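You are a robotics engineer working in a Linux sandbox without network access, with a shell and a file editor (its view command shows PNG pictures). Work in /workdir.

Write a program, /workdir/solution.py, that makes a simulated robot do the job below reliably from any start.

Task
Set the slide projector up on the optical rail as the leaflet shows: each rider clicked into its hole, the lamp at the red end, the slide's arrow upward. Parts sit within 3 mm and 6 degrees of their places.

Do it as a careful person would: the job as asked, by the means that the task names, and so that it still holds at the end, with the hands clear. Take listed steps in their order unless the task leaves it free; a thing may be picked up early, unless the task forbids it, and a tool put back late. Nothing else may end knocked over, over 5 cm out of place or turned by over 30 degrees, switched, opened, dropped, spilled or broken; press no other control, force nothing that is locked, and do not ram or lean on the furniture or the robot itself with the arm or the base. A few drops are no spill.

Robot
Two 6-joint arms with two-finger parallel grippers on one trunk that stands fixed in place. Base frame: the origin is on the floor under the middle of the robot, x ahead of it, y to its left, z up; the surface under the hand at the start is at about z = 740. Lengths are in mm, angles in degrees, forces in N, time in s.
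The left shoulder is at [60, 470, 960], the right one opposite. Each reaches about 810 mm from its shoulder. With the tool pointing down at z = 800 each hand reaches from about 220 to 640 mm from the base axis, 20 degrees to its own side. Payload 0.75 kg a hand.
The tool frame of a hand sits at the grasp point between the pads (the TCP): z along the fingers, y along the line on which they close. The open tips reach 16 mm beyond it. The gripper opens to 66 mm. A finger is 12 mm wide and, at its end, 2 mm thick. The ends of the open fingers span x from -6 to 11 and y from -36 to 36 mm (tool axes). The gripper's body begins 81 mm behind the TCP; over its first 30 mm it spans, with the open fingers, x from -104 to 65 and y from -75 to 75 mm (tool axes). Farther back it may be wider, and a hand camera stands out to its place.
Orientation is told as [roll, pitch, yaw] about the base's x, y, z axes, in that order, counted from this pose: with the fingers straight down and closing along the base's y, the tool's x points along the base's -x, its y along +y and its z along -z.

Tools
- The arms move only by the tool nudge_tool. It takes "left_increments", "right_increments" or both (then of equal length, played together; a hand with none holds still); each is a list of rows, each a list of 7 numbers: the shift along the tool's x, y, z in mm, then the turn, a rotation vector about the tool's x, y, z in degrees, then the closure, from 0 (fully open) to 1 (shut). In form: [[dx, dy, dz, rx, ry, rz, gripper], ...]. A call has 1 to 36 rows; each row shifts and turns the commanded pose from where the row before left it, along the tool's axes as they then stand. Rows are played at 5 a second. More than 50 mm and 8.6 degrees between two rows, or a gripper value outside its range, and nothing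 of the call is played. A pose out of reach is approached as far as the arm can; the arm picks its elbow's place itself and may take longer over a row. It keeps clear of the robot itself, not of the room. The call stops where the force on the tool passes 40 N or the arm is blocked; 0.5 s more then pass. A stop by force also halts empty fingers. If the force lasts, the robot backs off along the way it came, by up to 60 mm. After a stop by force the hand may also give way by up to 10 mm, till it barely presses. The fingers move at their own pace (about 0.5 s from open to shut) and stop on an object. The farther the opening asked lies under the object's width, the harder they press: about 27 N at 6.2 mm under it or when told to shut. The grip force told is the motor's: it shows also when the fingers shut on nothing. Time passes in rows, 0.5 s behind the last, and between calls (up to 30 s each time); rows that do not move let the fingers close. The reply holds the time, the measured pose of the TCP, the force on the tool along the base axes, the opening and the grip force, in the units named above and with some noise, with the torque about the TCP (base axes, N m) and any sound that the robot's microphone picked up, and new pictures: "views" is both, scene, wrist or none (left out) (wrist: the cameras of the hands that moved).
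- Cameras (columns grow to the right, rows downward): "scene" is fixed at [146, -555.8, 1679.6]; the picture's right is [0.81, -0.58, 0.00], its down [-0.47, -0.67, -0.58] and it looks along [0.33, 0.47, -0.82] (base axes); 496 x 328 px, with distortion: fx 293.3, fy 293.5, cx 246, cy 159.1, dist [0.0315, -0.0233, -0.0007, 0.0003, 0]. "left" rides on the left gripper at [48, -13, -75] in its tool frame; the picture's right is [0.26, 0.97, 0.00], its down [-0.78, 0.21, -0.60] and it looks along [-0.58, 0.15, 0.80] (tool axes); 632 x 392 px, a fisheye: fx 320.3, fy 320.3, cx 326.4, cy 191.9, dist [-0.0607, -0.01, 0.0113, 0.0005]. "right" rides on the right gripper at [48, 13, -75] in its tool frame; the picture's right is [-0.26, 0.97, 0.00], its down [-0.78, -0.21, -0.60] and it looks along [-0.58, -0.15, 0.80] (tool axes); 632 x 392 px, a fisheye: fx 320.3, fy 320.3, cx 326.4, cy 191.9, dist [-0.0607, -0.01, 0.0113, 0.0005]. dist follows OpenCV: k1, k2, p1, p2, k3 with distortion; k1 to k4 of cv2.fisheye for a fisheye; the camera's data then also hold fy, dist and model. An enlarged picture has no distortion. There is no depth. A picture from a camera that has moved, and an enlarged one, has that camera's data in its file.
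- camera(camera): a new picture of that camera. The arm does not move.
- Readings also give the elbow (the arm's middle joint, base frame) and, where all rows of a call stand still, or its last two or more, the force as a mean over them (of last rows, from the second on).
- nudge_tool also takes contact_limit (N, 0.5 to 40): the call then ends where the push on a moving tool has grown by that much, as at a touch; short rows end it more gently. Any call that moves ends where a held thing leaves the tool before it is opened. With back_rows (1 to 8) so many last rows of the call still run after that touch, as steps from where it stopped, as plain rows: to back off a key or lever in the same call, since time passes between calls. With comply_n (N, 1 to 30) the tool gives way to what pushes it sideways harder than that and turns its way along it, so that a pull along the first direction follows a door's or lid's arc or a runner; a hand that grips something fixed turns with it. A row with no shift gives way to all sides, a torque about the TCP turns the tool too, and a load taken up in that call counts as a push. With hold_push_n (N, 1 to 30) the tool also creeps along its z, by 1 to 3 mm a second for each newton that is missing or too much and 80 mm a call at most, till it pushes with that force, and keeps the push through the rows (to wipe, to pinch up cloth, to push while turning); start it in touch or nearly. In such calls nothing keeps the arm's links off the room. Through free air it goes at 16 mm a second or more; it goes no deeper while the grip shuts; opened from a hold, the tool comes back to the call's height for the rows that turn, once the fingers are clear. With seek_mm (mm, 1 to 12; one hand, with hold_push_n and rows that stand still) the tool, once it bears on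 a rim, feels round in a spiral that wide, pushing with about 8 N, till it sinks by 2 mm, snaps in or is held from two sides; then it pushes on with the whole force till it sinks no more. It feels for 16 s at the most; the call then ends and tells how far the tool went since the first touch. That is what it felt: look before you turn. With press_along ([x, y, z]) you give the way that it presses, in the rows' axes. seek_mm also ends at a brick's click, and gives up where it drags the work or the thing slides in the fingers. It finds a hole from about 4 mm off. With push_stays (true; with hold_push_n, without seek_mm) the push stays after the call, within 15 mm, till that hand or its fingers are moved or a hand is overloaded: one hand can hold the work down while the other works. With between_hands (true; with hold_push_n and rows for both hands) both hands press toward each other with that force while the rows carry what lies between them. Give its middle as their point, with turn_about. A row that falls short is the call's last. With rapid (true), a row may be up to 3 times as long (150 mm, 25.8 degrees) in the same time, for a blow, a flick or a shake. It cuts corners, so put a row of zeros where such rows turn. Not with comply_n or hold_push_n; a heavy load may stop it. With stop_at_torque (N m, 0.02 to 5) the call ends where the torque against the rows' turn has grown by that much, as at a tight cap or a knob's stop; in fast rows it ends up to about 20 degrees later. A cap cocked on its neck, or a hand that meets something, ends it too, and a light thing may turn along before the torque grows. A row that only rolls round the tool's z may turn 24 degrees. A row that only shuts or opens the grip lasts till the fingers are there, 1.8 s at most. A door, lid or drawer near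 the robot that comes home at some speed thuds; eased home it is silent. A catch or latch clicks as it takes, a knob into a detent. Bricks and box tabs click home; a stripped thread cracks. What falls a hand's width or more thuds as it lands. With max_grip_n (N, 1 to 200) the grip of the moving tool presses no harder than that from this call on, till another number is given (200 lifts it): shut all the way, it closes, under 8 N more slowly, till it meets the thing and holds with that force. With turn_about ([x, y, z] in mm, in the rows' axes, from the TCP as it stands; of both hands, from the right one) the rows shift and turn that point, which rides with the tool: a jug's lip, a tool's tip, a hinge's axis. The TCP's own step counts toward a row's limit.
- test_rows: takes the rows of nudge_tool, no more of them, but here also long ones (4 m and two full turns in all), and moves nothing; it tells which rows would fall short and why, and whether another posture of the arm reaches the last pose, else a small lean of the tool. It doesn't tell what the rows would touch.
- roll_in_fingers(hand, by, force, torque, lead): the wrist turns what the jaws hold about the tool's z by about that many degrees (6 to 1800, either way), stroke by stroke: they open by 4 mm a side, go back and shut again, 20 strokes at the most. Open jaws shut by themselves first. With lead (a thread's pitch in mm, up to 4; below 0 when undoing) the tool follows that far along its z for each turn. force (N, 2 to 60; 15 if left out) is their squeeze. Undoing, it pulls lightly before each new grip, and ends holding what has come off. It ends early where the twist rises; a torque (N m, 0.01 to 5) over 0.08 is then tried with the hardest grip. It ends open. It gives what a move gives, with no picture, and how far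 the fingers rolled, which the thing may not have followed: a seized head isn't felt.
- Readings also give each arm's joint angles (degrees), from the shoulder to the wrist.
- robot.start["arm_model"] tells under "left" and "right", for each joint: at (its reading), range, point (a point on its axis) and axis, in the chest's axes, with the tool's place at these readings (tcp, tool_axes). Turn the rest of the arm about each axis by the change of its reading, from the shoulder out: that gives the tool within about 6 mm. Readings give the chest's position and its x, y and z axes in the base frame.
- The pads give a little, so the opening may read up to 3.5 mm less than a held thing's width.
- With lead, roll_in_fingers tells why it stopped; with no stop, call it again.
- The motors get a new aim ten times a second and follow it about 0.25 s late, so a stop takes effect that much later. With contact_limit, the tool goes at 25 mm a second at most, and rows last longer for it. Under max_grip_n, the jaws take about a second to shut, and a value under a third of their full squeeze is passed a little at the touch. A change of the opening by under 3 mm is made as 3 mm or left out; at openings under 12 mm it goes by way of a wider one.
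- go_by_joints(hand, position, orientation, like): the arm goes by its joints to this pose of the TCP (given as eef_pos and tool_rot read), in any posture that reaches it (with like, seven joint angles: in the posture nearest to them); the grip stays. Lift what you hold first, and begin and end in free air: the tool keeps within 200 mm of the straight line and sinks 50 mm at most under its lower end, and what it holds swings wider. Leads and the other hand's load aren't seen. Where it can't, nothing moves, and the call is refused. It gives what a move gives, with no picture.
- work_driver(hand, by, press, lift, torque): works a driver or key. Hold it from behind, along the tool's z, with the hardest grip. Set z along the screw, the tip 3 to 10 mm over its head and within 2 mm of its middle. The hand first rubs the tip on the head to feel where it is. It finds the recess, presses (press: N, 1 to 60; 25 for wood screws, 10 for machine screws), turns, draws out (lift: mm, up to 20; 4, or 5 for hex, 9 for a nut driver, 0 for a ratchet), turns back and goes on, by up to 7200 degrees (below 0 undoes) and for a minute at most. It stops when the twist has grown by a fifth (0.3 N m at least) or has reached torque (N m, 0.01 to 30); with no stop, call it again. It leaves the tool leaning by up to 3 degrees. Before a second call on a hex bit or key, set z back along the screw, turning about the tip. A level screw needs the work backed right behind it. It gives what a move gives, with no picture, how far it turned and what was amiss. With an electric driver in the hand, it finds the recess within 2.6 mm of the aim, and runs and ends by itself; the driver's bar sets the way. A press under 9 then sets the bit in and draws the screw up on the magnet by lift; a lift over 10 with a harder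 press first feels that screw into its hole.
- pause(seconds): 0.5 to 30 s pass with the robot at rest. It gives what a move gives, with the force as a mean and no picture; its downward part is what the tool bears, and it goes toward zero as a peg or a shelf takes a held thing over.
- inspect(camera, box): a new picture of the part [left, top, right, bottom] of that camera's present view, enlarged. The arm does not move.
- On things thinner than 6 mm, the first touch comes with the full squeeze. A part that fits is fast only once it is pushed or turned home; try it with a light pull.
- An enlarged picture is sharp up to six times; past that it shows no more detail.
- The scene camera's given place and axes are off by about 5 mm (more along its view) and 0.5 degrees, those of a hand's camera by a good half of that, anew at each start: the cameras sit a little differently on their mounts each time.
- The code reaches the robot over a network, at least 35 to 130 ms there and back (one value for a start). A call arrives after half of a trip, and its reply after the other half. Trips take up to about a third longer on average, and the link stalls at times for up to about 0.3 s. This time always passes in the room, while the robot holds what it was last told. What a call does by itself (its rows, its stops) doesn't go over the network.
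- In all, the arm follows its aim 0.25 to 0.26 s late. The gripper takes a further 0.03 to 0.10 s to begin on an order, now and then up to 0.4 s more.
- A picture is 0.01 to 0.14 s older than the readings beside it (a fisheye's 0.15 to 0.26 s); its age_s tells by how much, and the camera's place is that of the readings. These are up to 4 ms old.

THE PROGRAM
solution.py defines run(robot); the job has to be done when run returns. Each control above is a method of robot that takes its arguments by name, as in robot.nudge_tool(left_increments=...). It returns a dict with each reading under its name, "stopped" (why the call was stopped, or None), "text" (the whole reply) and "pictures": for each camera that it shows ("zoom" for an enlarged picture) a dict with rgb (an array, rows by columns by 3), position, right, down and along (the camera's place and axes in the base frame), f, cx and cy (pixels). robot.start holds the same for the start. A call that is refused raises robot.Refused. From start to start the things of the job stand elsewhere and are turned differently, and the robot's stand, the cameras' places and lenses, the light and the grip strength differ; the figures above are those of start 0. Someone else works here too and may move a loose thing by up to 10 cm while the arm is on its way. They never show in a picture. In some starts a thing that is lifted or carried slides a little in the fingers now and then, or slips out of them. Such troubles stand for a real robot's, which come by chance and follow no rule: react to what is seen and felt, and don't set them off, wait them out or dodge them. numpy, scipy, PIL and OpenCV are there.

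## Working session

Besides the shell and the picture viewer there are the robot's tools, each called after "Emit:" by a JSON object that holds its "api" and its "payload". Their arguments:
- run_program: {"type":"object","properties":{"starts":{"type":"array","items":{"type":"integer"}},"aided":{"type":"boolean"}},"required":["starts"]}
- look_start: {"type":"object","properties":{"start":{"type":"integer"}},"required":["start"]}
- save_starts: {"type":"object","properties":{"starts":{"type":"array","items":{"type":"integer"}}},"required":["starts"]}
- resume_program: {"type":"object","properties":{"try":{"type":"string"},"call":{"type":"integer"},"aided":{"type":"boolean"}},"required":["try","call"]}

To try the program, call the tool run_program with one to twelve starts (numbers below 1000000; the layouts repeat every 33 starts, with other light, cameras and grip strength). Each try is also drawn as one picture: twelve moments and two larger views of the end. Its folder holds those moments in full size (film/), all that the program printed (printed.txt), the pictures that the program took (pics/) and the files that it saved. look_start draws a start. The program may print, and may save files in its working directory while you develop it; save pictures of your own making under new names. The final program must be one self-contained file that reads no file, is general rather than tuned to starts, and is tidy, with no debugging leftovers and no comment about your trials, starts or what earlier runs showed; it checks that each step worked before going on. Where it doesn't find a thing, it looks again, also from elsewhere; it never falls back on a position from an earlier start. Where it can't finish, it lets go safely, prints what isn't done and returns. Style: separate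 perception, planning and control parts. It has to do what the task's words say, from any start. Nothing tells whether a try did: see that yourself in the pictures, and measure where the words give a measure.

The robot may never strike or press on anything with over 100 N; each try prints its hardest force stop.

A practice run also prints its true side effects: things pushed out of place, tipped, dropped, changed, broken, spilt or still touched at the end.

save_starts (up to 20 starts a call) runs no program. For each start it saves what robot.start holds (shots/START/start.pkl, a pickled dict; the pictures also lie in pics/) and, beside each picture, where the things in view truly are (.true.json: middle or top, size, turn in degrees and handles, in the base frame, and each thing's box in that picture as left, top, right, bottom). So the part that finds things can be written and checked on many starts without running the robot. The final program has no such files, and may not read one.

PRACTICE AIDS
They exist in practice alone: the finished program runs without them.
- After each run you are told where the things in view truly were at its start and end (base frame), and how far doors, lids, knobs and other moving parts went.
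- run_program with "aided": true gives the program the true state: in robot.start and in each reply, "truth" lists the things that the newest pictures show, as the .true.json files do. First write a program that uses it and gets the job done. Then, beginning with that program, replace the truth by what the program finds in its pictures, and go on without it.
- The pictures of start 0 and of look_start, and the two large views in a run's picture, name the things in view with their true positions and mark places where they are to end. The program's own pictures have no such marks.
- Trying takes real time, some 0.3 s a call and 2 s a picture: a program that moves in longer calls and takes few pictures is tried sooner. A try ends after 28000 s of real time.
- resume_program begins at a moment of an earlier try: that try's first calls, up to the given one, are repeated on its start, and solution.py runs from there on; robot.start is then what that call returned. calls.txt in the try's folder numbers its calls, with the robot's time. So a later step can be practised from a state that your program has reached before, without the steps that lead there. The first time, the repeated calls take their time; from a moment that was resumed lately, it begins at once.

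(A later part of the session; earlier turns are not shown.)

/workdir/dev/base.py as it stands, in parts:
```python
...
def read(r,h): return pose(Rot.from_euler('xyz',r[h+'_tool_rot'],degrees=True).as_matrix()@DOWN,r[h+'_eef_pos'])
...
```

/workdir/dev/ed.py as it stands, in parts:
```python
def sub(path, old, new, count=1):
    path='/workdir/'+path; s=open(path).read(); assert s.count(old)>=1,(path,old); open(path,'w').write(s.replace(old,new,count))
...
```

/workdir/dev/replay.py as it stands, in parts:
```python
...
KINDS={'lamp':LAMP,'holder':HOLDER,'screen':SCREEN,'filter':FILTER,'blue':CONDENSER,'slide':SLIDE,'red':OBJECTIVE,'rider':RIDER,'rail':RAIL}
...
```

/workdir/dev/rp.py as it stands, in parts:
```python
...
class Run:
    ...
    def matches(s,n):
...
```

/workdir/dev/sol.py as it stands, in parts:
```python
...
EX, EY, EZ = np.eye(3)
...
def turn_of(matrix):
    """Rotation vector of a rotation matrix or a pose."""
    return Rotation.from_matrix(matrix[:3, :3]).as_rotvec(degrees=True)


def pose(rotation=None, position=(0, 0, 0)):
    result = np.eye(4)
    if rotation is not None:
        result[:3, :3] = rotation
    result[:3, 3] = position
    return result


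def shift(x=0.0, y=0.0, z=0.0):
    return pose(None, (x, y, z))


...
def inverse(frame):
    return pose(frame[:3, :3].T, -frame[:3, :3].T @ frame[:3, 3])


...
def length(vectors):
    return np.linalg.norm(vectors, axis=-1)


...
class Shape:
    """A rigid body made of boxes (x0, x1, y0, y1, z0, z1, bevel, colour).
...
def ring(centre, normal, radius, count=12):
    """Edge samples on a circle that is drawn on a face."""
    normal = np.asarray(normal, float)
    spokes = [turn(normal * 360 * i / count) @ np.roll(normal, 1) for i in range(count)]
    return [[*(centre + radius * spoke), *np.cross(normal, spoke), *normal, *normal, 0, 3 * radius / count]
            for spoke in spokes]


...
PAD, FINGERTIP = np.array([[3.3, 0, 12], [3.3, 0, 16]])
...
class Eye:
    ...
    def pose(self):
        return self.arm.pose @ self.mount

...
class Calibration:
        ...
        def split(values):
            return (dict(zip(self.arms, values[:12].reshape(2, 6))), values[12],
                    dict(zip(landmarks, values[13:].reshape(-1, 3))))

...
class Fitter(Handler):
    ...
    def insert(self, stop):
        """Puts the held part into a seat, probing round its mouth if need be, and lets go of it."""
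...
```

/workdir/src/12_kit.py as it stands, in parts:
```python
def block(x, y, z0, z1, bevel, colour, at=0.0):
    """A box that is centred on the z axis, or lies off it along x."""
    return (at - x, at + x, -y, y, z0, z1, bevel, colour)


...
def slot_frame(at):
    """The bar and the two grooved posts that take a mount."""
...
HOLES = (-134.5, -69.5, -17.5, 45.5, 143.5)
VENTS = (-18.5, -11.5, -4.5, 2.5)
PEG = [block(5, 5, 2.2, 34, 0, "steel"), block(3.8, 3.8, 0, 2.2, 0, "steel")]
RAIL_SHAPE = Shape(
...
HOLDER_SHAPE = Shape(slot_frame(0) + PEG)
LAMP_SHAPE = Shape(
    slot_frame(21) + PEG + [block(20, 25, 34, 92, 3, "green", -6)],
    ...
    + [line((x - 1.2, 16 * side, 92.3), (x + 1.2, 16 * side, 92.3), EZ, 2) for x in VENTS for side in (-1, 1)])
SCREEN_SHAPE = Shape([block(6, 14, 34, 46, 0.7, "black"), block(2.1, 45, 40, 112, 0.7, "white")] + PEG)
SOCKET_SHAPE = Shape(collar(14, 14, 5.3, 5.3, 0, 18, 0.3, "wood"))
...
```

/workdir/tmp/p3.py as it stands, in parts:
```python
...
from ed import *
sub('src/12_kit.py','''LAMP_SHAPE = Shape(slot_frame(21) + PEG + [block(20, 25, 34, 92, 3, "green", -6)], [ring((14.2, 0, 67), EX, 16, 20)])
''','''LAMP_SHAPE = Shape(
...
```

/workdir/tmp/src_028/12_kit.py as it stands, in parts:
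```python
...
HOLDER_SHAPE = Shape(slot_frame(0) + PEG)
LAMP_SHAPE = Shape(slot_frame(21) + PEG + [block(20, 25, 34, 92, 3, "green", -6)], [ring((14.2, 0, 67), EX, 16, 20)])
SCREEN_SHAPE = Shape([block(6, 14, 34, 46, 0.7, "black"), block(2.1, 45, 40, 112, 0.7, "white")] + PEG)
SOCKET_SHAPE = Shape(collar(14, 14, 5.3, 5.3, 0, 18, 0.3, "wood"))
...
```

View /workdir/tmp/a.png

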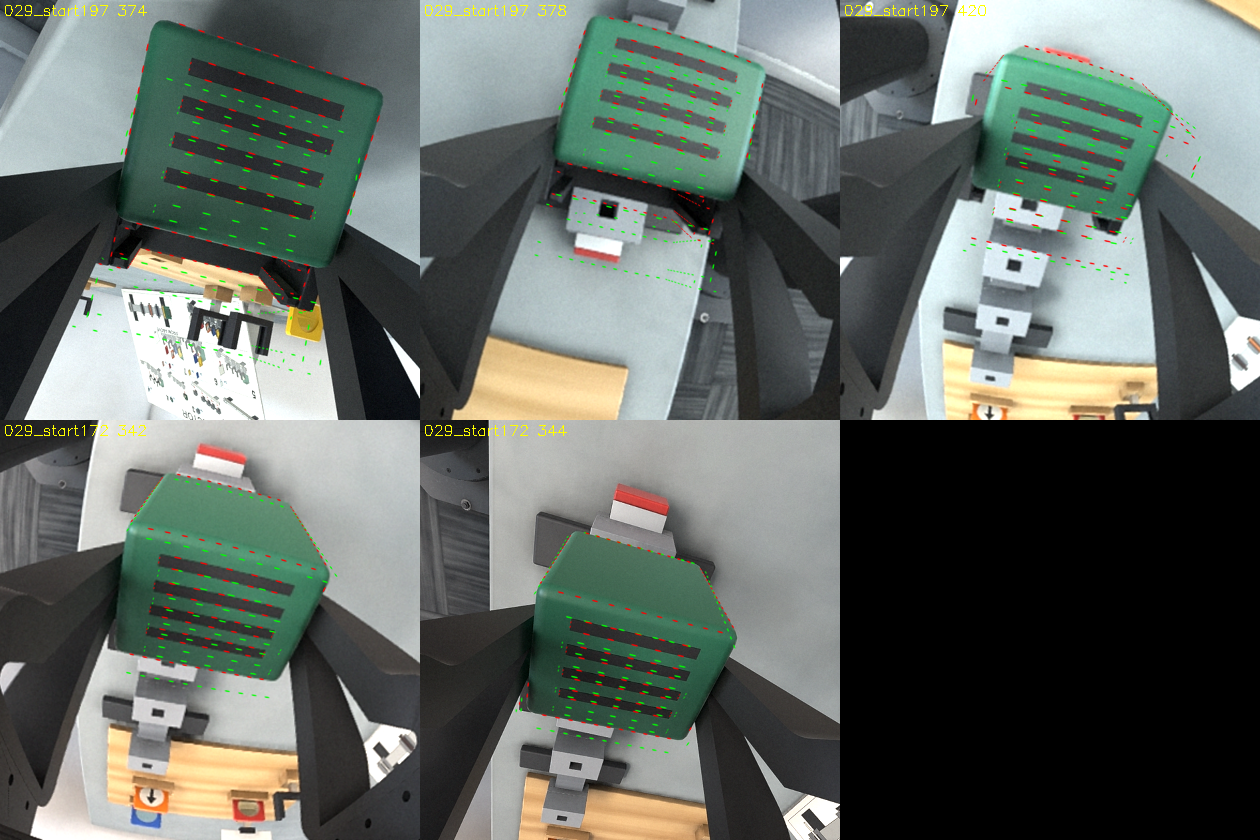

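```bash
cd /workdir/dev && cat hooks.py | head -120; sed -n 1,30p ../src/35_find.py; sed -n 1,32p ../src/80_hand.py
```

```text
# ---- dev hooks ----
import pickle as _pk, time as _tm, traceback as _tb
np.set_printoptions(precision=1, suppress=True, linewidth=200)
_S = {'n': 0, 'calls': 0, 't0': _tm.time(), 'link': None, 'log': [], 'depth': 0}
def _p(*a): print('[%4d %4.0fs r%4.0f]' % (_S['calls'], _S['link'].readings['time_s'] if _S['link'] else 0, _tm.time() - _S['t0']), *a, flush=True, file=_S['f'])
def _wrap(cls, name, before=None, after=None):
    g = globals(); f = getattr(cls, name) if cls else g[name]
    def w(*a, **k):
        if before: before(*a, **k)
        r = f(*a, **k)
        if after: after(r, *a, **k)
        return r
    setattr(cls, name, w) if cls else g.__setitem__(name, w)
def _call(r, link, tool, **k):
    _S['calls'] += 1; _S['link'] = link
    if r.get('truth'): _S['truth'] = r['truth']
    for l in r['text'].split('\n'):
        if l.startswith('heard'): _p('   ', l[:100])
    if r.get('stopped'): _p('    STOP', str(r['stopped'])[:90], *[(h, r[h + '_joint angles'], r[h + '_eef_pos'], r[h + '_ft_force']) for h in ('left', 'right') if h + '_increments' in k])
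    if _tm.time() - _S['t0'] > 4000 or link.readings['time_s'] > 2000 or _S.get('troubles', 0) > 14: raise SystemExit('WATCHDOG')
_wrap(Link, 'call', after=_call)
def _view(r, v, data, eye):
    v.number = _S['calls']; v.items = []
    _S['log'].append(('view', v.number, eye.arm.name, {a: b for a, b in eye.arm.link.readings.items() if a.startswith(('left', 'right'))}, {a: b for a, b in data.items() if a != 'rgb'}, eye.arm.offsets.copy(), eye.grey))
_wrap(View, '__init__', after=_view)
def _name(shape): return next((k.name for k in (RAIL, RIDER, LAMP, HOLDER, SCREEN, FILTER, CONDENSER, SLIDE, OBJECTIVE) if k.shape is shape), 'assembly')
def _draw(v, shape, frame, others=()):
    B = inverse(v.camera); _, px, n, sp = visible_edges(v, shape, B @ frame, [(s, B @ f) for s, f in others])
    _S['log'].append(('draw', v.number, px.astype(np.float32), (n[:, ::-1] * [-1, 1] * np.maximum(sp[:, None] * .2, .5)).astype(np.float32)))
def _match(f, v, shape, frame, spread, others=()):
    k = next((k for k in (RAIL, RIDER, LAMP, HOLDER, SCREEN, FILTER, CONDENSER, SLIDE, OBJECTIVE) if k.shape is shape), None)
    _p('    match #%d %s sup %.2f n %d' % (v.number, _name(shape), f.support, f.count), 'col %.2f' % colour_share(v, k, f.frame, others) if k else '', step_between(frame, f.frame)); _draw(v, shape, f.frame, others)
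    _S['log'].append(('match', v.number, k.name if k else (shape.low, shape.high, shape.edges.astype(np.float32)), frame, spread, [(s.low, s.high, g) for s, g in others], f.frame, f.support))
_wrap(View, 'match', after=_match)
def _rec(r, v, kind, place, *a):
    _p('  recognise #%d %s %.2f' % (v.number, kind.name, r[0]), apply(r[1], kind.shape.middle), 'tilt %.0f' % angle_between(r[1][:3, 2], EZ)); _draw(v, kind.shape, r[1])
_wrap(None, 'recognise', after=_rec)
def _hold(h, F): T = F @ h.grasp; return '%s pinch %d slant %.0f q %s' % (h.arm.name, (h.part.kind.pinches + [h.pinch]).index(h.pinch), -np.sign(T[2, 0]) * angle_between(T[:3, 2], -EZ), np.rint(h.arm.links.solve(T)).astype(int))
def _plan(l, scene, part, arms, goals, held=None):
    if l.stop is None: return _p('plan', part.kind.name, 'no goals')
    _p('plan', part.kind.name, part.middle, 'held' if held else '', '%.1f' % l.cost, _hold(l.hold, part.frame), '->', l.stop.seat.name if l.stop.seat else l.stop.frame[:3, 3], '' if l.stop in goals else 'HALT', _hold(l.hold, l.stop.frame))
_wrap(None, 'plan_carry', after=_plan)
_wrap(RailPlanner, 'next_move', after=lambda m, p: _p('railplan', p.start, 'berth', p.berth(), *([] if m is None else ['to', m[1][-1][:2, 3], round(heading(m[1][-1][:3, 0])), _hold(m[0], m[1][0]), _hold(m[0], m[1][-1]), [b.middle for b in m[2]]])))
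_wrap(Handler, 'grip', after=lambda r, h, hold: _p('  gripped %.1f' % hold.arm.opening, 'pad', apply(hold.grasp, PAD)))
def _miss(h, goal): a = h.mover.hold.arm; return apply(a.pose, h.tip) - goal, 'F', np.array(a.reading('ft_force'))
_wrap(Fitter, 'offer', after=lambda r, h, goal, entry, slope: _p('  offer', 'IN' if h.height_over(goal) < entry - 2.5 else 'MISS', *_miss(h, goal), 'spot', r - goal))
_wrap(None, 'next_probe', after=lambda r, m: m and _p('  probe', r, np.array(m).tolist()))
_wrap(Fitter, 'press', before=lambda f, h: _p('press', h.part.seat.name, 'gap %.1f' % h.part.gap, _hold(h, h.part.frame)))
_wrap(Scout, 'check_column', after=lambda r, s, a, ps: _p('  audit', *[(p.kind.name, 'LOST' * p.lost, 'LEANS' * bool(p.leans)) for p in ps]))
_wrap(None, 'find_column', after=lambda r, v, s, seat: _p('  column', seat.station + 1, 'lean', np.degrees(r[0].frame[:3, 2] @ s.rail.frame[:3, :2]), 'sup %.2f' % r[0].support))
_wrap(Fitter, 'push_home', after=lambda r, h, goal: _p('  home', r, *_miss(h, goal)))
_wrap(Fitter, 'confirm', after=lambda r, h, arm, part: _p('SEATED', part.seat.name, 'gap %.1f' % part.gap, 'clicked' * part.clicked, 'lean', np.degrees(part.up @ h.scene.rail.frame[:3, :2])))
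_wrap(Arm, 'inch', after=lambda r, a, pt, tg, *x, **k: _p('      inch z%.1f' % tg[2], apply(a.pose, pt) - tg, 'F', np.array(a.reading('ft_force'))))
def _tr(r, a, frames, pace=45, rest=0):
    _S['log'].append(('travel', _S['calls'], a.name, a.aim.copy(), a.joints, a.joints_for(frames[-1]), a.joints_for(frames[-2]) if len(frames) > 1 else _S['q0'], a.closure))
    _p('      travel', a.pose[:3, 3] - frames[-1][:3, 3], '%.1f' % length(step_between(a.pose, frames[-1])[3:]), 'slack', a.slack.round(2).tolist())
_wrap(Arm, 'travel', before=lambda a, *x, **k: _S.__setitem__('q0', a.joints), after=_tr)
_wrap(Arm, 'set_fingers', after=lambda r, a, o: _p('      fingers %.0f -> %.1f' % (o, a.opening)))
def _ti(self, *a):
    Exception.__init__(self, *a); _S['troubles'] = _S.get('troubles', 0) + 1; _p('TROUBLE', *a)
Trouble.__init__ = _ti
_wrap(Scene, 'put', after=lambda r, s, part, frame, *a: _p('PUT', part.kind.name, apply(frame, part.kind.shape.middle), 'tilt %.0f' % angle_between(frame[:3, 2], EZ), *([part.seat.name, step_between(part.frame, frame), 'gap %.1f' % part.gap] if part.seat else [])))
_wrap(Arm, 'lean', after=lambda r, a, fs, pt, *x, **k: _p('      lean %.0f' % fs, *[w[:2] * fs for w in x if w[0]], apply(a.pose, pt), 'F', np.array(a.reading('ft_force'))))
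def _surveyed(r, s):
    _p('surveyed', [a.offsets for a in s.arms], '%.1f' % s.calibration.table, 'lost', [p.kind.name for p in s.scene.parts if p.lost])
    _pk.dump((vars(s.scene.ground), s.scene.rail.frame, [None if p.lost else p.frame for p in s.scene.parts], [(a.offsets, a.eye.grey) for a in s.arms]), open('scene.pkl', 'wb'))
_wrap(Scout, 'survey', after=_surveyed)
_persist = Builder.persist
def _per(self, step, *a):
    def st(*a):
        try: return step(*a)
        except (ValueError, cv2.error): _p('ERROR', _tb.format_exc()); _S['troubles'] = _S.get('troubles', 0) + 2; raise
    return _persist(self, st, *a)
Builder.persist = _per
_run = run
def run(robot):
    _S['f'] = open('dbg.txt', 'w')
    try: _run(robot)
    except BaseException: print(_tb.format_exc()[-700:]); _p(_tb.format_exc())
    print('troubles', _S.get('troubles', 0), 'calls', _S['calls'])
    _S['f'].close()
    _pk.dump((robot.start, _S['log']), open('log.pkl', 'wb'))
FAINT, PLAUSIBLE, LIKELY, CERTAIN = 0.36, 0.48, 0.62, 0.74


def propose(views, kind, ground, taken, near=None):
    """Places that show a patch of the part's colour and size, the likeliest first."""
    clear = ground.top & (ground.strange == 0)
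    boxes = np.vstack([apply(frame, shape.corners) for shape, frame in taken])
    free, backdrop = clear_of(boxes) > 10, np.where(depth_in(clear) > 6, 1, 0.15)
    width = kind.shape.radius / 3.2 / GROUND.cell
    heights, scores = ground.table + np.array([15, 12 + 0.55 * kind.shape.high[:, 2].max()]), []
    for height in heights:
        points, votes, weights = GROUND.points(height), 0, 0.05
        for view in views:
            colours, seen = view.colours_at(points)
            eye = view.camera[:3, 3]
            seen &= clear_of(eye + (boxes - eye) * (eye[2] - height) / np.maximum(eye[2] - boxes[..., 2:], 40)) > 8
            rays = unit(eye - points)
            telling = GROUND.at(backdrop, points - rays * (height - ground.table) / rays[..., 2:])
            weight = seen * rays[..., 2] ** 4 * np.sqrt(telling)
            votes += weight * np.sqrt(telling) * likeness(colours, kind.colour) * (1 - likeness(colours, "table"))
            weights += weight
        evidence = votes / weights * free
        scores.append(cv2.GaussianBlur(evidence, (0, 0), width) - 1.2 * cv2.GaussianBlur(evidence, (0, 0), 3 * width))
    best = np.max(scores, axis=0) * free * (depth_in(~clear) < 50)
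    if near is not None:
        best *= 2 / (1 + (length(GROUND.places - near[:2]) / 115) ** 6)
    elif kind.fixture:
        best *= 1 + 1.5 * (depth_in(ground.boards == 0) < 20)
    while best.max() > 0.02:
        cell = np.unravel_index(best.argmax(), best.shape)
class Handler:
    """Picks parts up and puts them down, steering by the camera of the same hand."""

    def __init__(self, mover):
        self.mover, self.scene = mover, mover.scene

    def sight(self, arm, part, *spreads):
        """Measures a part's pose from close by, trying each spread in turn."""
        scene = self.scene
        view = arm.eye.glance() if part is scene.rail else arm.eye.study(part.corners, 15)
        others = scene.neighbours(part.middle, part) + part.stands
        for deviations in spreads:
            fit = view.match(part.kind.shape, part.frame, deviations, others)
            if fit.support > LIKELY if part is scene.rail else belief(view, part.kind, fit, others) > PLAUSIBLE:
                frame = heed_arrow(view, part.kind, fit.frame)
                step, part.frame = step_between(part.frame, frame), frame
                if length(step[:3]) > 18 or length(step[3:]) > 10:
                    raise Trouble(f"the {part.kind.name} has shifted")
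                return
        scene.lose(part)
        raise Trouble(f"the {part.kind.name} is not where it was")

    def grip(self, hold):
        """Goes to a part and closes the fingers on it."""
        arm, part = hold.arm, hold.part
        part.setbacks[arm, hold.pinch] += 1
        self.mover.move(arm, part.frame @ hold.grasp @ shift(z=-STAND_OFF - 10), opening_for(hold.width))
        self.sight(arm, part, [6, 6, 6, 2, 2, 2.5], [14, 14, 14, 8, 8, 8])
        arm.travel([part.frame @ hold.grasp @ shift(z=-STAND_OFF + 5)], 12, rest=1)
        tight = opening_for(hold.width) - hold.width < 12
        if tight:
            self.sight(arm, part, [1.5, 1.5, 1.5, 1, 1, 1])
```

```bash
cd /workdir && cat src/90_job.py; sed -n 30,138p src/35_find.py
```

```text
# =============================================================================
# The job
# =============================================================================

class Builder:
    """Works through the leaflet, and gets out of trouble where a step fails."""

    TRIES, PRESSES, ROUNDS, PATIENCE = 9, 4, 4, 45

    def __init__(self, robot):
        link = Link(robot)
        self.arms = [Arm(link, "left"), Arm(link, "right")]
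        self.scene = Scene()
        self.mover = Mover(self.arms, self.scene)
        self.scout, self.fitter = Scout(self.mover), Fitter(self.mover)
        self.troubles, self.patience = 0, self.PATIENCE

    def persist(self, step, *arguments):
        """Repeats a step till it says that nothing is left to do, and tells whether it did."""
        for _ in range(min(self.TRIES, self.patience)):
            try:
                self.recover()
                finished = step(*arguments)
                self.troubles = 0
                if finished:
                    return True
            except (Trouble, ValueError, cv2.error) as trouble:
                print(f"Trying again: {trouble}.")
                self.troubles += 1
                self.patience -= 1
        return False

    def recover(self):
        """Gets the hands clear after trouble, and looks for what is lost."""
        scene = self.scene
        if scene.ground is None:
            return
        if self.troubles:
            self.clear_hands(keep_load=self.troubles < 3)
        if scene.rail.lost:
            self.scout.audit()
        for part in scene.parts:
            if part.lost and not part.sought:
                self.put_away()
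                self.scout.search_for(part)

    def clear_hands(self, keep_load):
        """Takes empty hands away from what they may touch, and notes a load that has fallen."""
        mover, fitter, hold = self.mover, self.fitter, self.mover.hold
        if hold:
            hold.arm.play([], rest=4)
            fitter.load_corners()
            if not fitter.has_load():
                mover.hold = None
                self.scene.lose(hold.part)
            elif not keep_load:
                hold.part.setbacks[hold.arm, hold.pinch] += 1
                self.put_away()
        for arm in mover.away if mover.hold is None else ():
            if Obstacles(self.scene).cost(arm.pose[None], arm.opening)[0] > 0:
                fitter.release(arm, arm.opening - 8)

    def put_away(self):
        """Lays down what is held, as it is held, on the nearest free spot."""
        hold, scene = self.mover.hold, self.scene
        if hold is None:
            return
        self.fitter.load_corners()
        part, shape = hold.part, hold.part.kind.shape
        spot = min((apply(stop.frame, shape.middle) for stop in table_stops(scene, part, [hold.arm] * 2)),
                   key=lambda spot: length(spot - part.middle), default=part.middle)
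        floor, shoulder = scene.floors(spot)[0], hold.arm.links.shoulder
        attitude = turn(EZ * (heading(spot - shoulder) - heading(part.middle - shoulder))) @ part.frame[:3, :3]
        self.mover.move(hold.arm, lay(shape, attitude, spot, floor + 30) @ hold.grasp)
        self.fitter.lower(floor)
        scene.lose(part)

    def carry(self, parts, goals_of):
        """Takes the handiest of these parts one leg toward its goals. Tells whether there was a way."""
        scene, fitter = self.scene, self.fitter
        if self.mover.hold and self.mover.hold.part not in parts:
            self.put_away()
            return True
        if self.mover.hold is None:
            leg = min((plan_carry(scene, part, self.arms, goals_of(part)) for part in parts), key=lambda leg: leg.cost)
            if leg.cost > HARDEST:
                return False
            fitter.pick(leg.hold)
        hold = self.mover.hold
        leg = plan_carry(scene, hold.part, self.arms, goals_of(hold.part), hold)
        if leg.cost > HARDEST:
            hold.part.setbacks[hold.arm, hold.pinch] += 1
            self.put_away()
            raise Trouble(f"the {hold.part.kind.name} could not be brought to its place as it was held")
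        if leg.stop.seat:
            fitter.insert(leg.stop)
        else:
            fitter.set_down(leg.stop.frame)
        return True

    def move_aside(self, parts, area):
        """Takes one of these parts out of an area, if it can be with the same side up."""
        def goals_of(part):
            stops = table_stops(self.scene, part, self.arms, area)
            return [stop for stop in stops if stop.frame[2, :3] @ part.frame[2, :3] > 0.6] or stops

        return self.carry(parts, goals_of)

    def make_room(self, part, goals):
        blocker = find_blocker(self.scene, part, self.arms, goals)
        return blocker is not None and self.move_aside([blocker], length(GROUND.places - part.middle[:2]) < 220)

    def survey(self):
        for arm in self.arms:
            arm.anchor()
        self.scout.survey()
        return True

    def bring_rail(self):
        move = RailPlanner(self.scene, self.arms).next_move()
        if move is None:
            return True
        hold, frames, blockers = move
        if not blockers and self.mover.hold is None:
            self.fitter.haul(hold, frames)
            return False
        swept = np.any([length(GROUND.places - frame[:2, 3]) < 170 for frame in frames], axis=0)
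        return not self.move_aside(blockers, swept)

    def fill(self, seat):
        scene = self.scene
        if scene.is_done(seat) or not scene.is_ready(seat):
            return True
        if scene.is_filled(seat):
            if scene.occupant(seat).presses >= self.PRESSES:
                return True
            self.put_away()
            self.fitter.press(plan_press(scene, scene.occupant(seat), self.arms))
            return False

        def goals_of(part):
            return [stop for stop in seat_stops(scene, part)
                    if stop.seat is seat and seat.accepts(part.kind, stop.twist)]

        parts = sorted((part for part in scene.parts if part.kind is seat.kind and not part.lost
                        and not (part.seat and scene.is_filled(part.seat))),
                       key=lambda part: part.middle @ scene.rail.frame[:3, 0])
        arms = [nearest_arm(self.arms, part.middle) for part in parts]
        handiest = [part for part, arm in zip(parts, arms) if arm is arms[0] or self.mover.hold]
        return not parts or not (self.carry(handiest, goals_of) or self.carry(parts, goals_of)
                                 or self.make_room(parts[0], goals_of(parts[0])))

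    def check(self):
        self.put_away()
        self.scout.audit()
        for part in self.scene.parts:
            part.sought, part.presses = False, min(part.presses, self.PRESSES - 1)
        return True

    def withdraw(self):
        """Lays down what is held and parks both arms."""
        for _ in range(3):
            try:
                if self.scene.ground:
                    self.clear_hands(keep_load=False)
                for arm in self.mover.away:
                    self.mover.park(arm)
                return
            except Trouble as trouble:
                print(f"Trying again: {trouble}.")

    def undone(self):
        return [seat.name for seat in self.scene.seats if not self.scene.is_done(seat)]

    def build(self):
        """Tells whether a last look bore out what is known of the scene."""
        if not self.persist(self.survey):
            return False
        self.persist(self.bring_rail)
        for _ in range(self.ROUNDS):
            for seat in self.scene.seats:
                self.persist(self.fill, seat)
            if self.persist(self.check) and not self.undone():
                return True
        return False


def run(robot):
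    builder, done = Builder(robot), False
    try:
        done = builder.build()
    finally:
        builder.withdraw()
        print("The projector is set up." if done else "Not done: " + ", ".join(builder.undone() or ["the last check"]))
        cell = np.unravel_index(best.argmax(), best.shape)
        yield np.array([*GROUND.places[cell], heights[np.argmax([score[cell] for score in scores])]])
        best[length(GROUND.places - GROUND.places[cell]) < 1.1 * kind.shape.radius] = 0


def lay(shape, rotation, place, floor):
    """The pose of a shape that is turned so, with its middle over the place, resting on the floor."""
    frame = pose(rotation, np.r_[place[:2], 0] - rotation @ shape.middle)
    return shift(z=floor - apply(frame, shape.corners)[..., 2].min()) @ frame


def face_down(side):
    """A rotation that turns this side of a part downward."""
    return turn(180 * EX) if side[2] > 0.5 else swing(side, -EZ)


def fixtures(kind, frame):
    """The wooden socket or stand that a part is in, if it stands upright on a board."""
    upright = max((frame @ twin for twin in kind.twins), key=lambda twin: twin[2, 2])
    stands = kind.fixture and upright[2, 2] > 0.98 and upright[2, 3] < Calibration.TABLE + 20
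    return [(kind.fixture, upright)] if stands else []


def colour_share(view, kind, frame, others=()):
    """How much of the part's surface in view has the colour that it should have."""
    points, names = kind.shape.skin
    points = apply(frame, points[names == kind.colour])
    colours, seen = view.colours_at(points)
    for shape, shape_frame in [(kind.shape, frame), *others]:
        back = inverse(shape_frame)
        seen &= ~shape.hides(apply(back, view.camera[:3, 3]), apply(back, points))
    return likeness(colours[seen], kind.colour).sum() / (seen.sum() + 1)


def belief(view, kind, fit, others=()):
    """How well edges and colour bear out a fit, from 0 to 1."""
    return fit.support * fit.count / (fit.count + 5) * min(1, 0.4 + 2.5 * colour_share(view, kind, fit.frame, others))


def heed_arrow(view, kind, frame):
    """A part's pose; for a slide whose arrow shows, turned by quarters so that its z axis follows it."""
    facing = unit(apply(inverse(frame), view.camera[:3, 3]) - kind.shape.middle)[0]
    if kind is not SLIDE or abs(facing) < 0.22:
        return frame
    marks = [(np.sign(facing), y, z) for y, z in ((-4.5, 29), (4.5, 29), (0, 33), (0, 19))]
    shades = np.array([view.colours_at(apply(frame @ quarter, marks))[0][:, 0].mean() for quarter in QUARTERS])
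    return frame @ QUARTERS[shades.argmin()] if np.sum(shades < shades.min() + 0.2) == 1 else frame


def recognise(view, kind, place, floor, others=()):
    """Finds a part that lies near this place in any attitude. Gives the belief in it and its pose."""
    shape, camera = kind.shape, view.camera
    back, distance = inverse(camera), length(place - camera[:3, 3])
    small = view.shrunk(1.3 * distance)
    tries = [lay(shape, turn(EZ * yaw) @ face_down(side), place, floor)
             for side in (-EZ, EZ, -EX, EY, EX, -EY)[:6 if len(kind.twins) == 1 else 4] for yaw in range(0, 360, 10)]
    nods = [np.zeros(3), 5 * EZ, -5 * EZ] + [turn(EZ * way) @ (11 * EX) for way in range(0, 360, 60)]
    for reach, keep in ((0.6 * shape.radius + 10, 16), (6, 8), (6, 6)):
        found = []
        for _, tried, slide in search_shape(small, shape, back @ tries, np.degrees(reach / distance), keep=4 * keep):
            frame, ray = camera @ tried, camera[:3, :3] @ slide @ apply(tried, shape.middle)
            middle = camera[:3, 3] + ray * (apply(frame, shape.middle)[2] - camera[2, 3]) / ray[2]
            if all(angle_apart(rival, frame @ twin) > 7 for rival, _ in found for twin in kind.twins):
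                found.append((frame, middle))
        tries = [lay(shape, turn(nod) @ frame[:3, :3], middle, floor) for frame, middle in found[:keep] for nod in nods]
    fits = []
    for frame in tries[::len(nods)]:
        frame, wobble = max((frame @ twin for twin in kind.twins), key=lambda twin: twin[2, 2]), 8
        if fixtures(kind, frame):
            frame, wobble = lay(shape, swing(frame[:3, 2], EZ) @ frame[:3, :3], apply(frame, shape.middle), floor), 2
        hiding = [(other, back @ other_frame) for other, other_frame in [*others, *fixtures(kind, frame)]]
        fit = fit_shape([view], shape, back @ frame, [8, 8, 8, wobble, wobble, 8], hiding, reach=5)
        fit.frame = camera @ fit.frame
        fits.append((belief(view, kind, fit, others), fit.frame))
    return max(fits, key=lambda entry: entry[0])


def is_possible(shape, frame, floor, others):
    """Whether a shape at this pose keeps out of the floor and of other things."""
    skin = apply(frame, shape.skin[0][::3])
    return skin[:, 2].min() > floor - 9 and all((other.distance(apply(inverse(other_frame), skin)) < -3).mean() < 0.06
                                                for other, other_frame in others)


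def turned_like(frame, model):
    """The pose or its half turn, whichever points the same way as the model."""
    return max((frame @ half for half in HALF_TURNS), key=lambda turned: turned[:3, 0] @ model[:3, 0])


def find_rail(view, shape, guesses, wobble):
    """The best fit of the rail, bare or with parts on it, near these poses.

    The camera may be turned by wobble degrees.
    """
    fits = []
    for guess in guesses:
        spread = np.diag(np.square([8, 8, 1, 0.1, 0.1, 3])) + spread_at(
            inverse(view.camera) @ guess, wobble * np.array([1.5, 1.5, 4, 1, 1, 1]))
        fits.append(view.match(shape, guess, spread))
    return max(fits, key=lambda fit: fit.support * fit.count / (fit.count + 30)
               + 0.3 * colour_share(view, RAIL, fit.frame, [(shape, fit.frame)]))


def shows_rail(view, shape, fit):
    """Whether the rail's own edges bear out a fit of the rail, bare or with parts on it."""
    if shape is RAIL_SHAPE:
        return fit.support > LIKELY and fit.count > 90
    bare = view.match(RAIL_SHAPE, fit.frame, [1, 1, 1, 0.4, 0.4, 0.4], [(shape, fit.frame)])
    return fit.support > 0.42 and bare.support > LIKELY and bare.count > 60
```

```bash
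cd /workdir && python3 - <<'E'
import sys; sys.path.insert(0,'dev')
from ed import *
sub('src/12_kit.py','VENTS = (-18.5, -11.5, -4.5, 2.5)\n','')
s=open('src/12_kit.py').read(); a=s.index('LAMP_SHAPE = Shape('); b=s.index('SCREEN_SHAPE')
open('src/12_kit.py','w').write(s[:a]+'LAMP_SHAPE = Shape(slot_frame(21) + PEG + [block(20, 25, 34, 92, 3, "green", -6)], [ring((14.2, 0, 67), EX, 16, 20)])\n'+s[b:])
E
./build.sh
cd dev && cat > t45.py <<'E'
"""collect weigh_up cases; brute-force in-hand pose"""
from rp import *
cases=[]
for d in sorted(glob.glob(f'../runs/{sys.argv[1]}')):
    r=d.split('/')[2]; R=Run(r)
    for n in sorted({e[1] for e in R.log if e[0]=='match' and isinstance(e[2],str) and e[2]!='rail' and np.ndim(e[4])==2}):
        e=R.views[n]
        if e[3][e[2]+'_grasp_force']<8: continue
        M=[m for m in R.matches(n) if m.name not in('assembly','rail')]; m=M[0]; K=next(k for k in KINDS.values() if k.name==m.name)
        R.link.readings=e[3]; arm=R.arms[e[2]]; arm.offsets=e[5]
        f=M[-1]; P=arm.pose@shift(*PAD); dd=inverse(P)@f.fit@inverse(m.frame)@P
        cases.append((r,n,K.name,len(M),f.support,length(dd[:3,3]),length(turn_of(dd[:3,:3]))))
        if len(M)>1 or length(dd[:3,3])>3.5 or length(turn_of(dd[:3,:3]))>7 or f.support<.62:
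            print(r,n,K.name,len(M),'sup %.2f'%f.support,'tool',dd[:3,3].round(1),'base',(P[:3,:3]@dd[:3,3]).round(1),'turn',turn_of(dd[:3,:3]).round(0))
pickle.dump(cases,open('../tmp/weigh_%s.pkl'%sys.argv[1][:3],'wb')); print(len(cases))
E
(python3 t45.py '029*' > ../tmp/o1.txt & python3 t45.py '028*' > ../tmp/o2.txt; wait; python3 t45.py '027*' > ../tmp/o3.txt); cat ../tmp/o[123].txt
```

```text
029_start172 291 lamp 1 sup 0.80 tool [-2.4 -0.2  3.5] base [ 0.7  0.1 -4.1] turn [-1.  1. -0.]
029_start172 379 holder 1 sup 0.83 tool [ 0.9 -0.1  3.9] base [-0.2 -0.1 -4. ] turn [ 0. -0. -0.]
029_start188 408 lamp 1 sup 0.78 tool [0.9 0.2 3.7] base [ 0.1  0.2 -3.8] turn [ 1. -4.  0.]
029_start188 727 yellow filter 1 sup 0.62 tool [-0.2  0.9  1.3] base [ 0.9 -0.4 -1.3] turn [ 1.  0. -1.]
029_start188 740 yellow filter 1 sup 0.58 tool [-0.1  0.1 -0.1] base [ 0.1 -0.1  0.1] turn [-0.  0. -0.]
029_start188 766 blue lens 1 sup 0.87 tool [ 2.3 -0.2  7. ] base [ 0.1  0.5 -7.4] turn [-0.  1.  0.]
029_start190 224 rider 1 sup 0.88 tool [ 2.1 -0.2  8.1] base [-0.   0.  -8.4] turn [-0.  2.  1.]
029_start190 313 rider 1 sup 0.74 tool [ 0.6 -0.2  3.8] base [-0.1 -0.1 -3.8] turn [ 0. -1.  0.]
029_start190 345 rider 1 sup 0.79 tool [2.3 0.1 7.8] base [-0.1 -0.3 -8.1] turn [ 1.  0. -0.]
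029_start190 452 holder 1 sup 0.63 tool [ 1.7 -0.3  3.3] base [-0.3  1.3 -3.5] turn [4. 2. 1.]
029_start190 454 holder 1 sup 0.92 tool [-0.2  0.1  6.9] base [ 0.4 -1.4 -6.8] turn [-3. -3. -1.]
029_start190 574 yellow filter 1 sup 0.62 tool [ 0.4  0.  -0.5] base [-0.1 -0.5  0.4] turn [ 0. -0.  0.]
029_start190 612 blue lens 1 sup 0.61 tool [-0.1  0.3 -0.1] base [-0.3  0.   0.1] turn [1. 0. 1.]
029_start197 374 lamp 4 sup 0.49 tool [-0.6  0.6  0.1] base [ 0.8 -0.1  0.3] turn [ 3. 46.  2.]
029_start197 378 lamp 4 sup 0.62 tool [11.6  1.1  4. ] base [ -0.9 -11.1   5.3] turn [ 2. 24.  0.]
029_start197 381 lamp 2 sup 0.52 tool [-0.8 -0.2  8.9] base [ 0.3 -5.7 -6.9] turn [ 2. 45.  1.]
029_start197 383 lamp 1 sup 0.55 tool [ 0.2 -0.3 -1.1] base [ 0.3 -0.2  1.1] turn [ 4. -0.  2.]
029_start197 385 lamp 1 sup 0.53 tool [-0.   0.1  0.2] base [-0.1  0.  -0.2] turn [ 0.  0. -0.]
029_start197 391 lamp 1 sup 0.58 tool [ 3.2 -0.5  3.7] base [ 0.2 -3.2 -3.7] turn [0. 1. 0.]
029_start197 420 lamp 4 sup 0.53 tool [-2.  -1.9 13.5] base [ -1.8  -0.1 -13.7] turn [-4.  8.  0.]
029_start197 627 yellow filter 1 sup 0.72 tool [0.5 0.  4.8] base [ 0.1 -0.7 -4.7] turn [-1.  0. -0.]
029_start232 576 yellow filter 1 sup 0.61 tool [ 0.4  0.1 -0.8] base [-0.1 -0.6  0.6] turn [ 0. -0.  0.]
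029_start233 595 yellow filter 1 sup 0.62 tool [ 0.1  0.1 -0.3] base [0.1 0.2 0.2] turn [0. 0. 0.]
029_start234 290 rider 1 sup 0.92 tool [ 1.5 -1.2  9.1] base [-1.5 -0.6 -9.2] turn [-1.  0.  0.]
029_start234 294 rider 1 sup 0.88 tool [1.1 0.3 4.5] base [-0.5  0.2 -4.6] turn [ 1. -1. -1.]
029_start234 646 yellow filter 1 sup 0.61 tool [ 0.6 -0.1 -1.1] base [ 0.1 -0.8  1. ] turn [-0. -1. -0.]
029_start235 174 rider 1 sup 0.85 tool [1.6 0.4 9.1] base [-0.8  0.4 -9.2] turn [ 1. -0.  0.]
029_start235 176 rider 1 sup 0.57 tool [ 0.2 -0.1  0.3] base [-0.2 -0.1 -0.3] turn [-0.  4. -0.]
029_start235 338 rider 1 sup 0.72 tool [1.4 0.2 4.6] base [-0.8  0.1 -4.8] turn [ 0.  1. -0.]
029_start235 684 yellow filter 1 sup 0.64 tool [ 1.  -0.   7.1] base [ 0.  -0.8 -7.2] turn [-1. -0. -1.]
029_start235 693 yellow filter 1 sup 0.56 tool [ 0.2 -0.1 -0.2] base [-0.1  0.3  0.1] turn [-0. -0.  0.]
029_start237 620 blue lens 1 sup 0.62 tool [ 0.1  0.4 -0.8] base [-0.3 -0.3  0.7] turn [0. 0. 0.]
029_start237 627 blue lens 1 sup 0.62 tool [ 0.3  0.1 -0.5] base [-0.1 -0.4  0.4] turn [ 0. -0. -0.]
734
028_start165 399 holder 1 sup 0.84 tool [ 0.8 -0.2  5.9] base [-0.2  0.  -6. ] turn [ 0. -0. -0.]
028_start165 435 holder 1 sup 0.86 tool [ 1.7 -0.2  5.3] base [-0.3  0.3 -5.6] turn [ 0. -0. -0.]
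028_start177 128 rider 1 sup 0.83 tool [ 0.1 -0.   3.8] base [ 0.3 -0.1 -3.8] turn [ 1. -0.  0.]
028_start177 696 blue lens 1 sup 0.61 tool [ 0.3  0.1 -0.6] base [-0.1 -0.3  0.5] turn [ 0. -0.  0.]
028_start190 231 rider 1 sup 0.89 tool [ 1.1 -0.2  5.2] base [-0.1 -0.2 -5.3] turn [-0.  1.  1.]
028_start190 423 holder 1 sup 0.83 tool [ 0.6 -0.1  4.8] base [-0.2 -0.  -4.8] turn [ 0. -0.  0.]
028_start190 642 blue lens 1 sup 0.62 tool [ 0.5 -0.3 -0.6] base [ 0.3 -0.7  0.4] turn [-0. -1. -0.]
028_start190 688 slide 1 sup 0.60 tool [ 0.3  0.2 -0.6] base [-0.3 -0.4  0.6] turn [ 0. -0.  0.]
028_start190 716 red lens 1 sup 0.75 tool [ 0.9 -0.2  7.5] base [ 0.1 -0.1 -7.6] turn [-1. -0.  0.]
028_start191 158 rider 1 sup 0.81 tool [0.9 0.  4.7] base [-0.3  0.  -4.7] turn [-0. -1.  0.]
028_start191 670 red lens 1 sup 0.74 tool [ 1.  -0.3  6.9] base [ 0.3 -0.2 -6.9] turn [ 0. -0. -0.]
028_start192 388 holder 1 sup 0.65 tool [ 1.2 -0.6  3.6] base [-0.9 -0.6 -3.7] turn [-2. -3.  2.]
028_start193 109 rider 1 sup 0.86 tool [1.1 0.2 3.8] base [-0.1  0.1 -4. ] turn [ 0. -1.  0.]
028_start193 355 holder 1 sup 0.69 tool [0.7 0.6 5.1] base [ 0.5  0.  -5.1] turn [2. 4. 0.]
028_start194 721 slide 1 sup 0.63 tool [0.9 0.1 4.7] base [ 0.  -0.3 -4.8] turn [ 0. -0. -0.]
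028_start195 646 slide 1 sup 0.62 tool [ 0.1  0.1 -0.3] base [-0.1 -0.2  0.2] turn [ 0. -0.  0.]
028_start196 433 holder 1 sup 0.80 tool [-0.1 -0.4  5.5] base [-0.5 -1.5 -5.3] turn [ 1.  1. -0.]
028_start196 690 blue lens 1 sup 0.59 tool [ 0.2  0.1 -0.7] base [-0.1 -0.4  0.6] turn [-0. -0.  0.]
028_start196 728 slide 1 sup 0.60 tool [ 0.4  0.2 -0.9] base [-0.2 -0.5  0.8] turn [ 0. -0. -0.]
028_start197 180 rider 1 sup 0.82 tool [ 0.7 -0.   4.2] base [ 0.4  0.  -4.2] turn [-1.  0.  0.]
028_start197 630 yellow filter 1 sup 0.59 tool [ 0.2 -0.  -0.3] base [-0.   0.2  0.2] turn [-0. -0.  0.]
028_start221 137 rider 1 sup 0.75 tool [ 0.8 -0.1  4.2] base [ 0.3 -0.1 -4.3] turn [-1. -1.  0.]
028_start221 755 blue lens 1 sup 0.60 tool [ 0.2  0.1 -0.4] base [-0.1 -0.4  0.2] turn [-0. -1.  0.]
028_start221 793 slide 1 sup 0.61 tool [ 0.2  0.1 -0.4] base [-0.1 -0.3  0.3] turn [ 0. -0. -0.]
707
027_start136 517 yellow filter 1 sup 0.72 tool [0.2 0.  4.6] base [ 0.1 -0.4 -4.6] turn [-0. -0. -0.]
027_start136 529 yellow filter 1 sup 0.58 tool [-0.5 -0.3  0.2] base [-0.3 -0.5 -0.1] turn [ 1. -4.  0.]
027_start146 530 yellow filter 1 sup 0.59 tool [-0.6 -0.3  0.2] base [-0.3 -0.7 -0.1] turn [ 1. -4.  1.]
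027_start147 369 holder 1 sup 0.73 tool [ 0.1 -4.6  1.6] base [-4.6 -0.1 -1.4] turn [ 1.  1. -0.]
027_start147 478 yellow filter 1 sup 0.65 tool [ 0.1 -5.5  0.4] base [-5.5  0.5 -0.4] turn [-0.  0.  0.]
027_start147 500 yellow filter 1 sup 0.69 tool [-0.4  3.6  0.1] base [ 2.9 -2.2  0. ] turn [-0.  0.  0.]
027_start147 552 blue lens 1 sup 0.59 tool [ 0.1  0.1 -0.3] base [-0.1 -0.2  0.2] turn [ 0. -0.  0.]
027_start147 610 red lens 1 sup 0.61 tool [-1.4  3.7  0.6] base [-3.6  1.6 -0. ] turn [-1. -0. -1.]
027_start147 632 red lens 1 sup 0.70 tool [-0.2  5.4 -1. ] base [-4.6  2.8  1.1] turn [-0. -0. -0.]
027_start147 636 red lens 1 sup 0.61 tool [ 0.4  0.3 -0.7] base [-0.3 -0.5  0.7] turn [ 0. -0.  0.]
027_start147 643 red lens 1 sup 0.62 tool [ 0.4 -0.  -0.6] base [ 0.  -0.5  0.6] turn [-0. -0. -0.]
027_start148 524 yellow filter 1 sup 0.60 tool [ 0.4  0.1 -0.5] base [0.1 0.5 0.4] turn [ 0. -0.  0.]
027_start149 580 yellow filter 1 sup 0.53 tool [-0.3 -0.1  1.9] base [-0.1 -0.9 -1.7] turn [-1.  6. -1.]
027_start150 199 rider 1 sup 0.89 tool [ 0.3 -0.1  3.8] base [ 1.1 -0.1 -3.6] turn [ 0. -1. -0.]
027_start150 501 yellow filter 1 sup 0.60 tool [-0.2  0.   1.1] base [ 0.  -0.5 -1. ] turn [0. 3. 0.]
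027_start150 591 slide 1 sup 0.76 tool [ 0.7 -0.1  6.2] base [-0.   0.  -6.3] turn [-1. -0.  0.]
027_start151 126 rider 1 sup 0.92 tool [2.4 0.4 8.3] base [-0.  -0.1 -8.6] turn [ 0.  1. -0.]
027_start151 225 rider 1 sup 0.88 tool [ 0.3 -0.4 10.6] base [ -0.1   0.1 -10.7] turn [1. 1. 0.]
027_start151 347 holder 1 sup 0.80 tool [ 0.6 -0.1  4.7] base [-0.1 -0.  -4.7] turn [-0. -0. -0.]
027_start151 500 yellow filter 1 sup 0.62 tool [-0.1  0.   2. ] base [ 0.  -0.7 -1.8] turn [-1.  8. -0.]
027_start152 492 yellow filter 1 sup 0.61 tool [ 0.2 -0.1 -0.4] base [-0.1  0.3  0.3] turn [-0. -1. -0.]
027_start152 526 blue lens 1 sup 0.62 tool [ 0.1  0.1 -0.4] base [-0.1 -0.2  0.3] turn [ 0. -0.  0.]
027_start152 597 red lens 1 sup 0.62 tool [ 0.1  0.1 -0.5] base [-0.1 -0.2  0.5] turn [-0. -0.  0.]
027_start153 580 yellow filter 1 sup 0.62 tool [ 0.4 -0.2 -0.8] base [-0.2  0.5  0.7] turn [-1. -1. -0.]
027_start153 615 blue lens 1 sup 0.61 tool [ 0.1  0.1 -0.3] base [-0.1 -0.2  0.3] turn [0. 0. 0.]
027_start153 643 slide 1 sup 0.61 tool [ 0.2  0.4 -0.6] base [-0.4 -0.4  0.5] turn [ 1. -0. -0.]
027_start153 653 slide 1 sup 0.58 tool [-0.   0.1 -0.2] base [-0.1 -0.   0.2] turn [0. 0. 0.]
027_start154 362 holder 1 sup 0.83 tool [ 1.7 -0.5  5.5] base [-0.7  0.3 -5.8] turn [0. 0. 0.]
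027_start154 501 yellow filter 1 sup 0.70 tool [0.9 0.7 3.3] base [ 0.7  0.1 -3.4] turn [-0. -0. -0.]
027_start154 513 yellow filter 1 sup 0.61 tool [ 0.4 -0.  -0.6] base [-0.1  0.5  0.5] turn [-0. -1.  0.]
027_start156 196 rider 1 sup 0.62 tool [-0.7 -0.2 -0.2] base [ 0.7 -0.2  0.2] turn [-0.  1.  0.]
027_start156 515 yellow filter 1 sup 0.58 tool [ 0.4 -0.1 -0.9] base [-0.1  0.6  0.9] turn [-0. -1.  0.]
027_start156 550 blue lens 1 sup 0.61 tool [ 0.1  0.2 -0.2] base [-0.2 -0.2  0.1] turn [ 0. -0.  0.]
027_start156 587 slide 1 sup 0.59 tool [ 0.1  0.  -0.5] base [-0.  -0.2  0.5] turn [ 0. -0.  0.]
027_start188 598 yellow filter 1 sup 0.63 tool [-1.6 -0.7  4. ] base [-0.7 -2.1 -3.8] turn [2. 1. 1.]
027_start188 608 yellow filter 4 sup 0.44 tool [-2.3  0.4 10.4] base [  1.   -3.7 -10. ] turn [-4. 46. -1.]
027_start188 748 slide 1 sup 0.61 tool [ 0.1 -0.  -0.3] base [ 0.  -0.1  0.2] turn [-0. -0.  0.]
687
```

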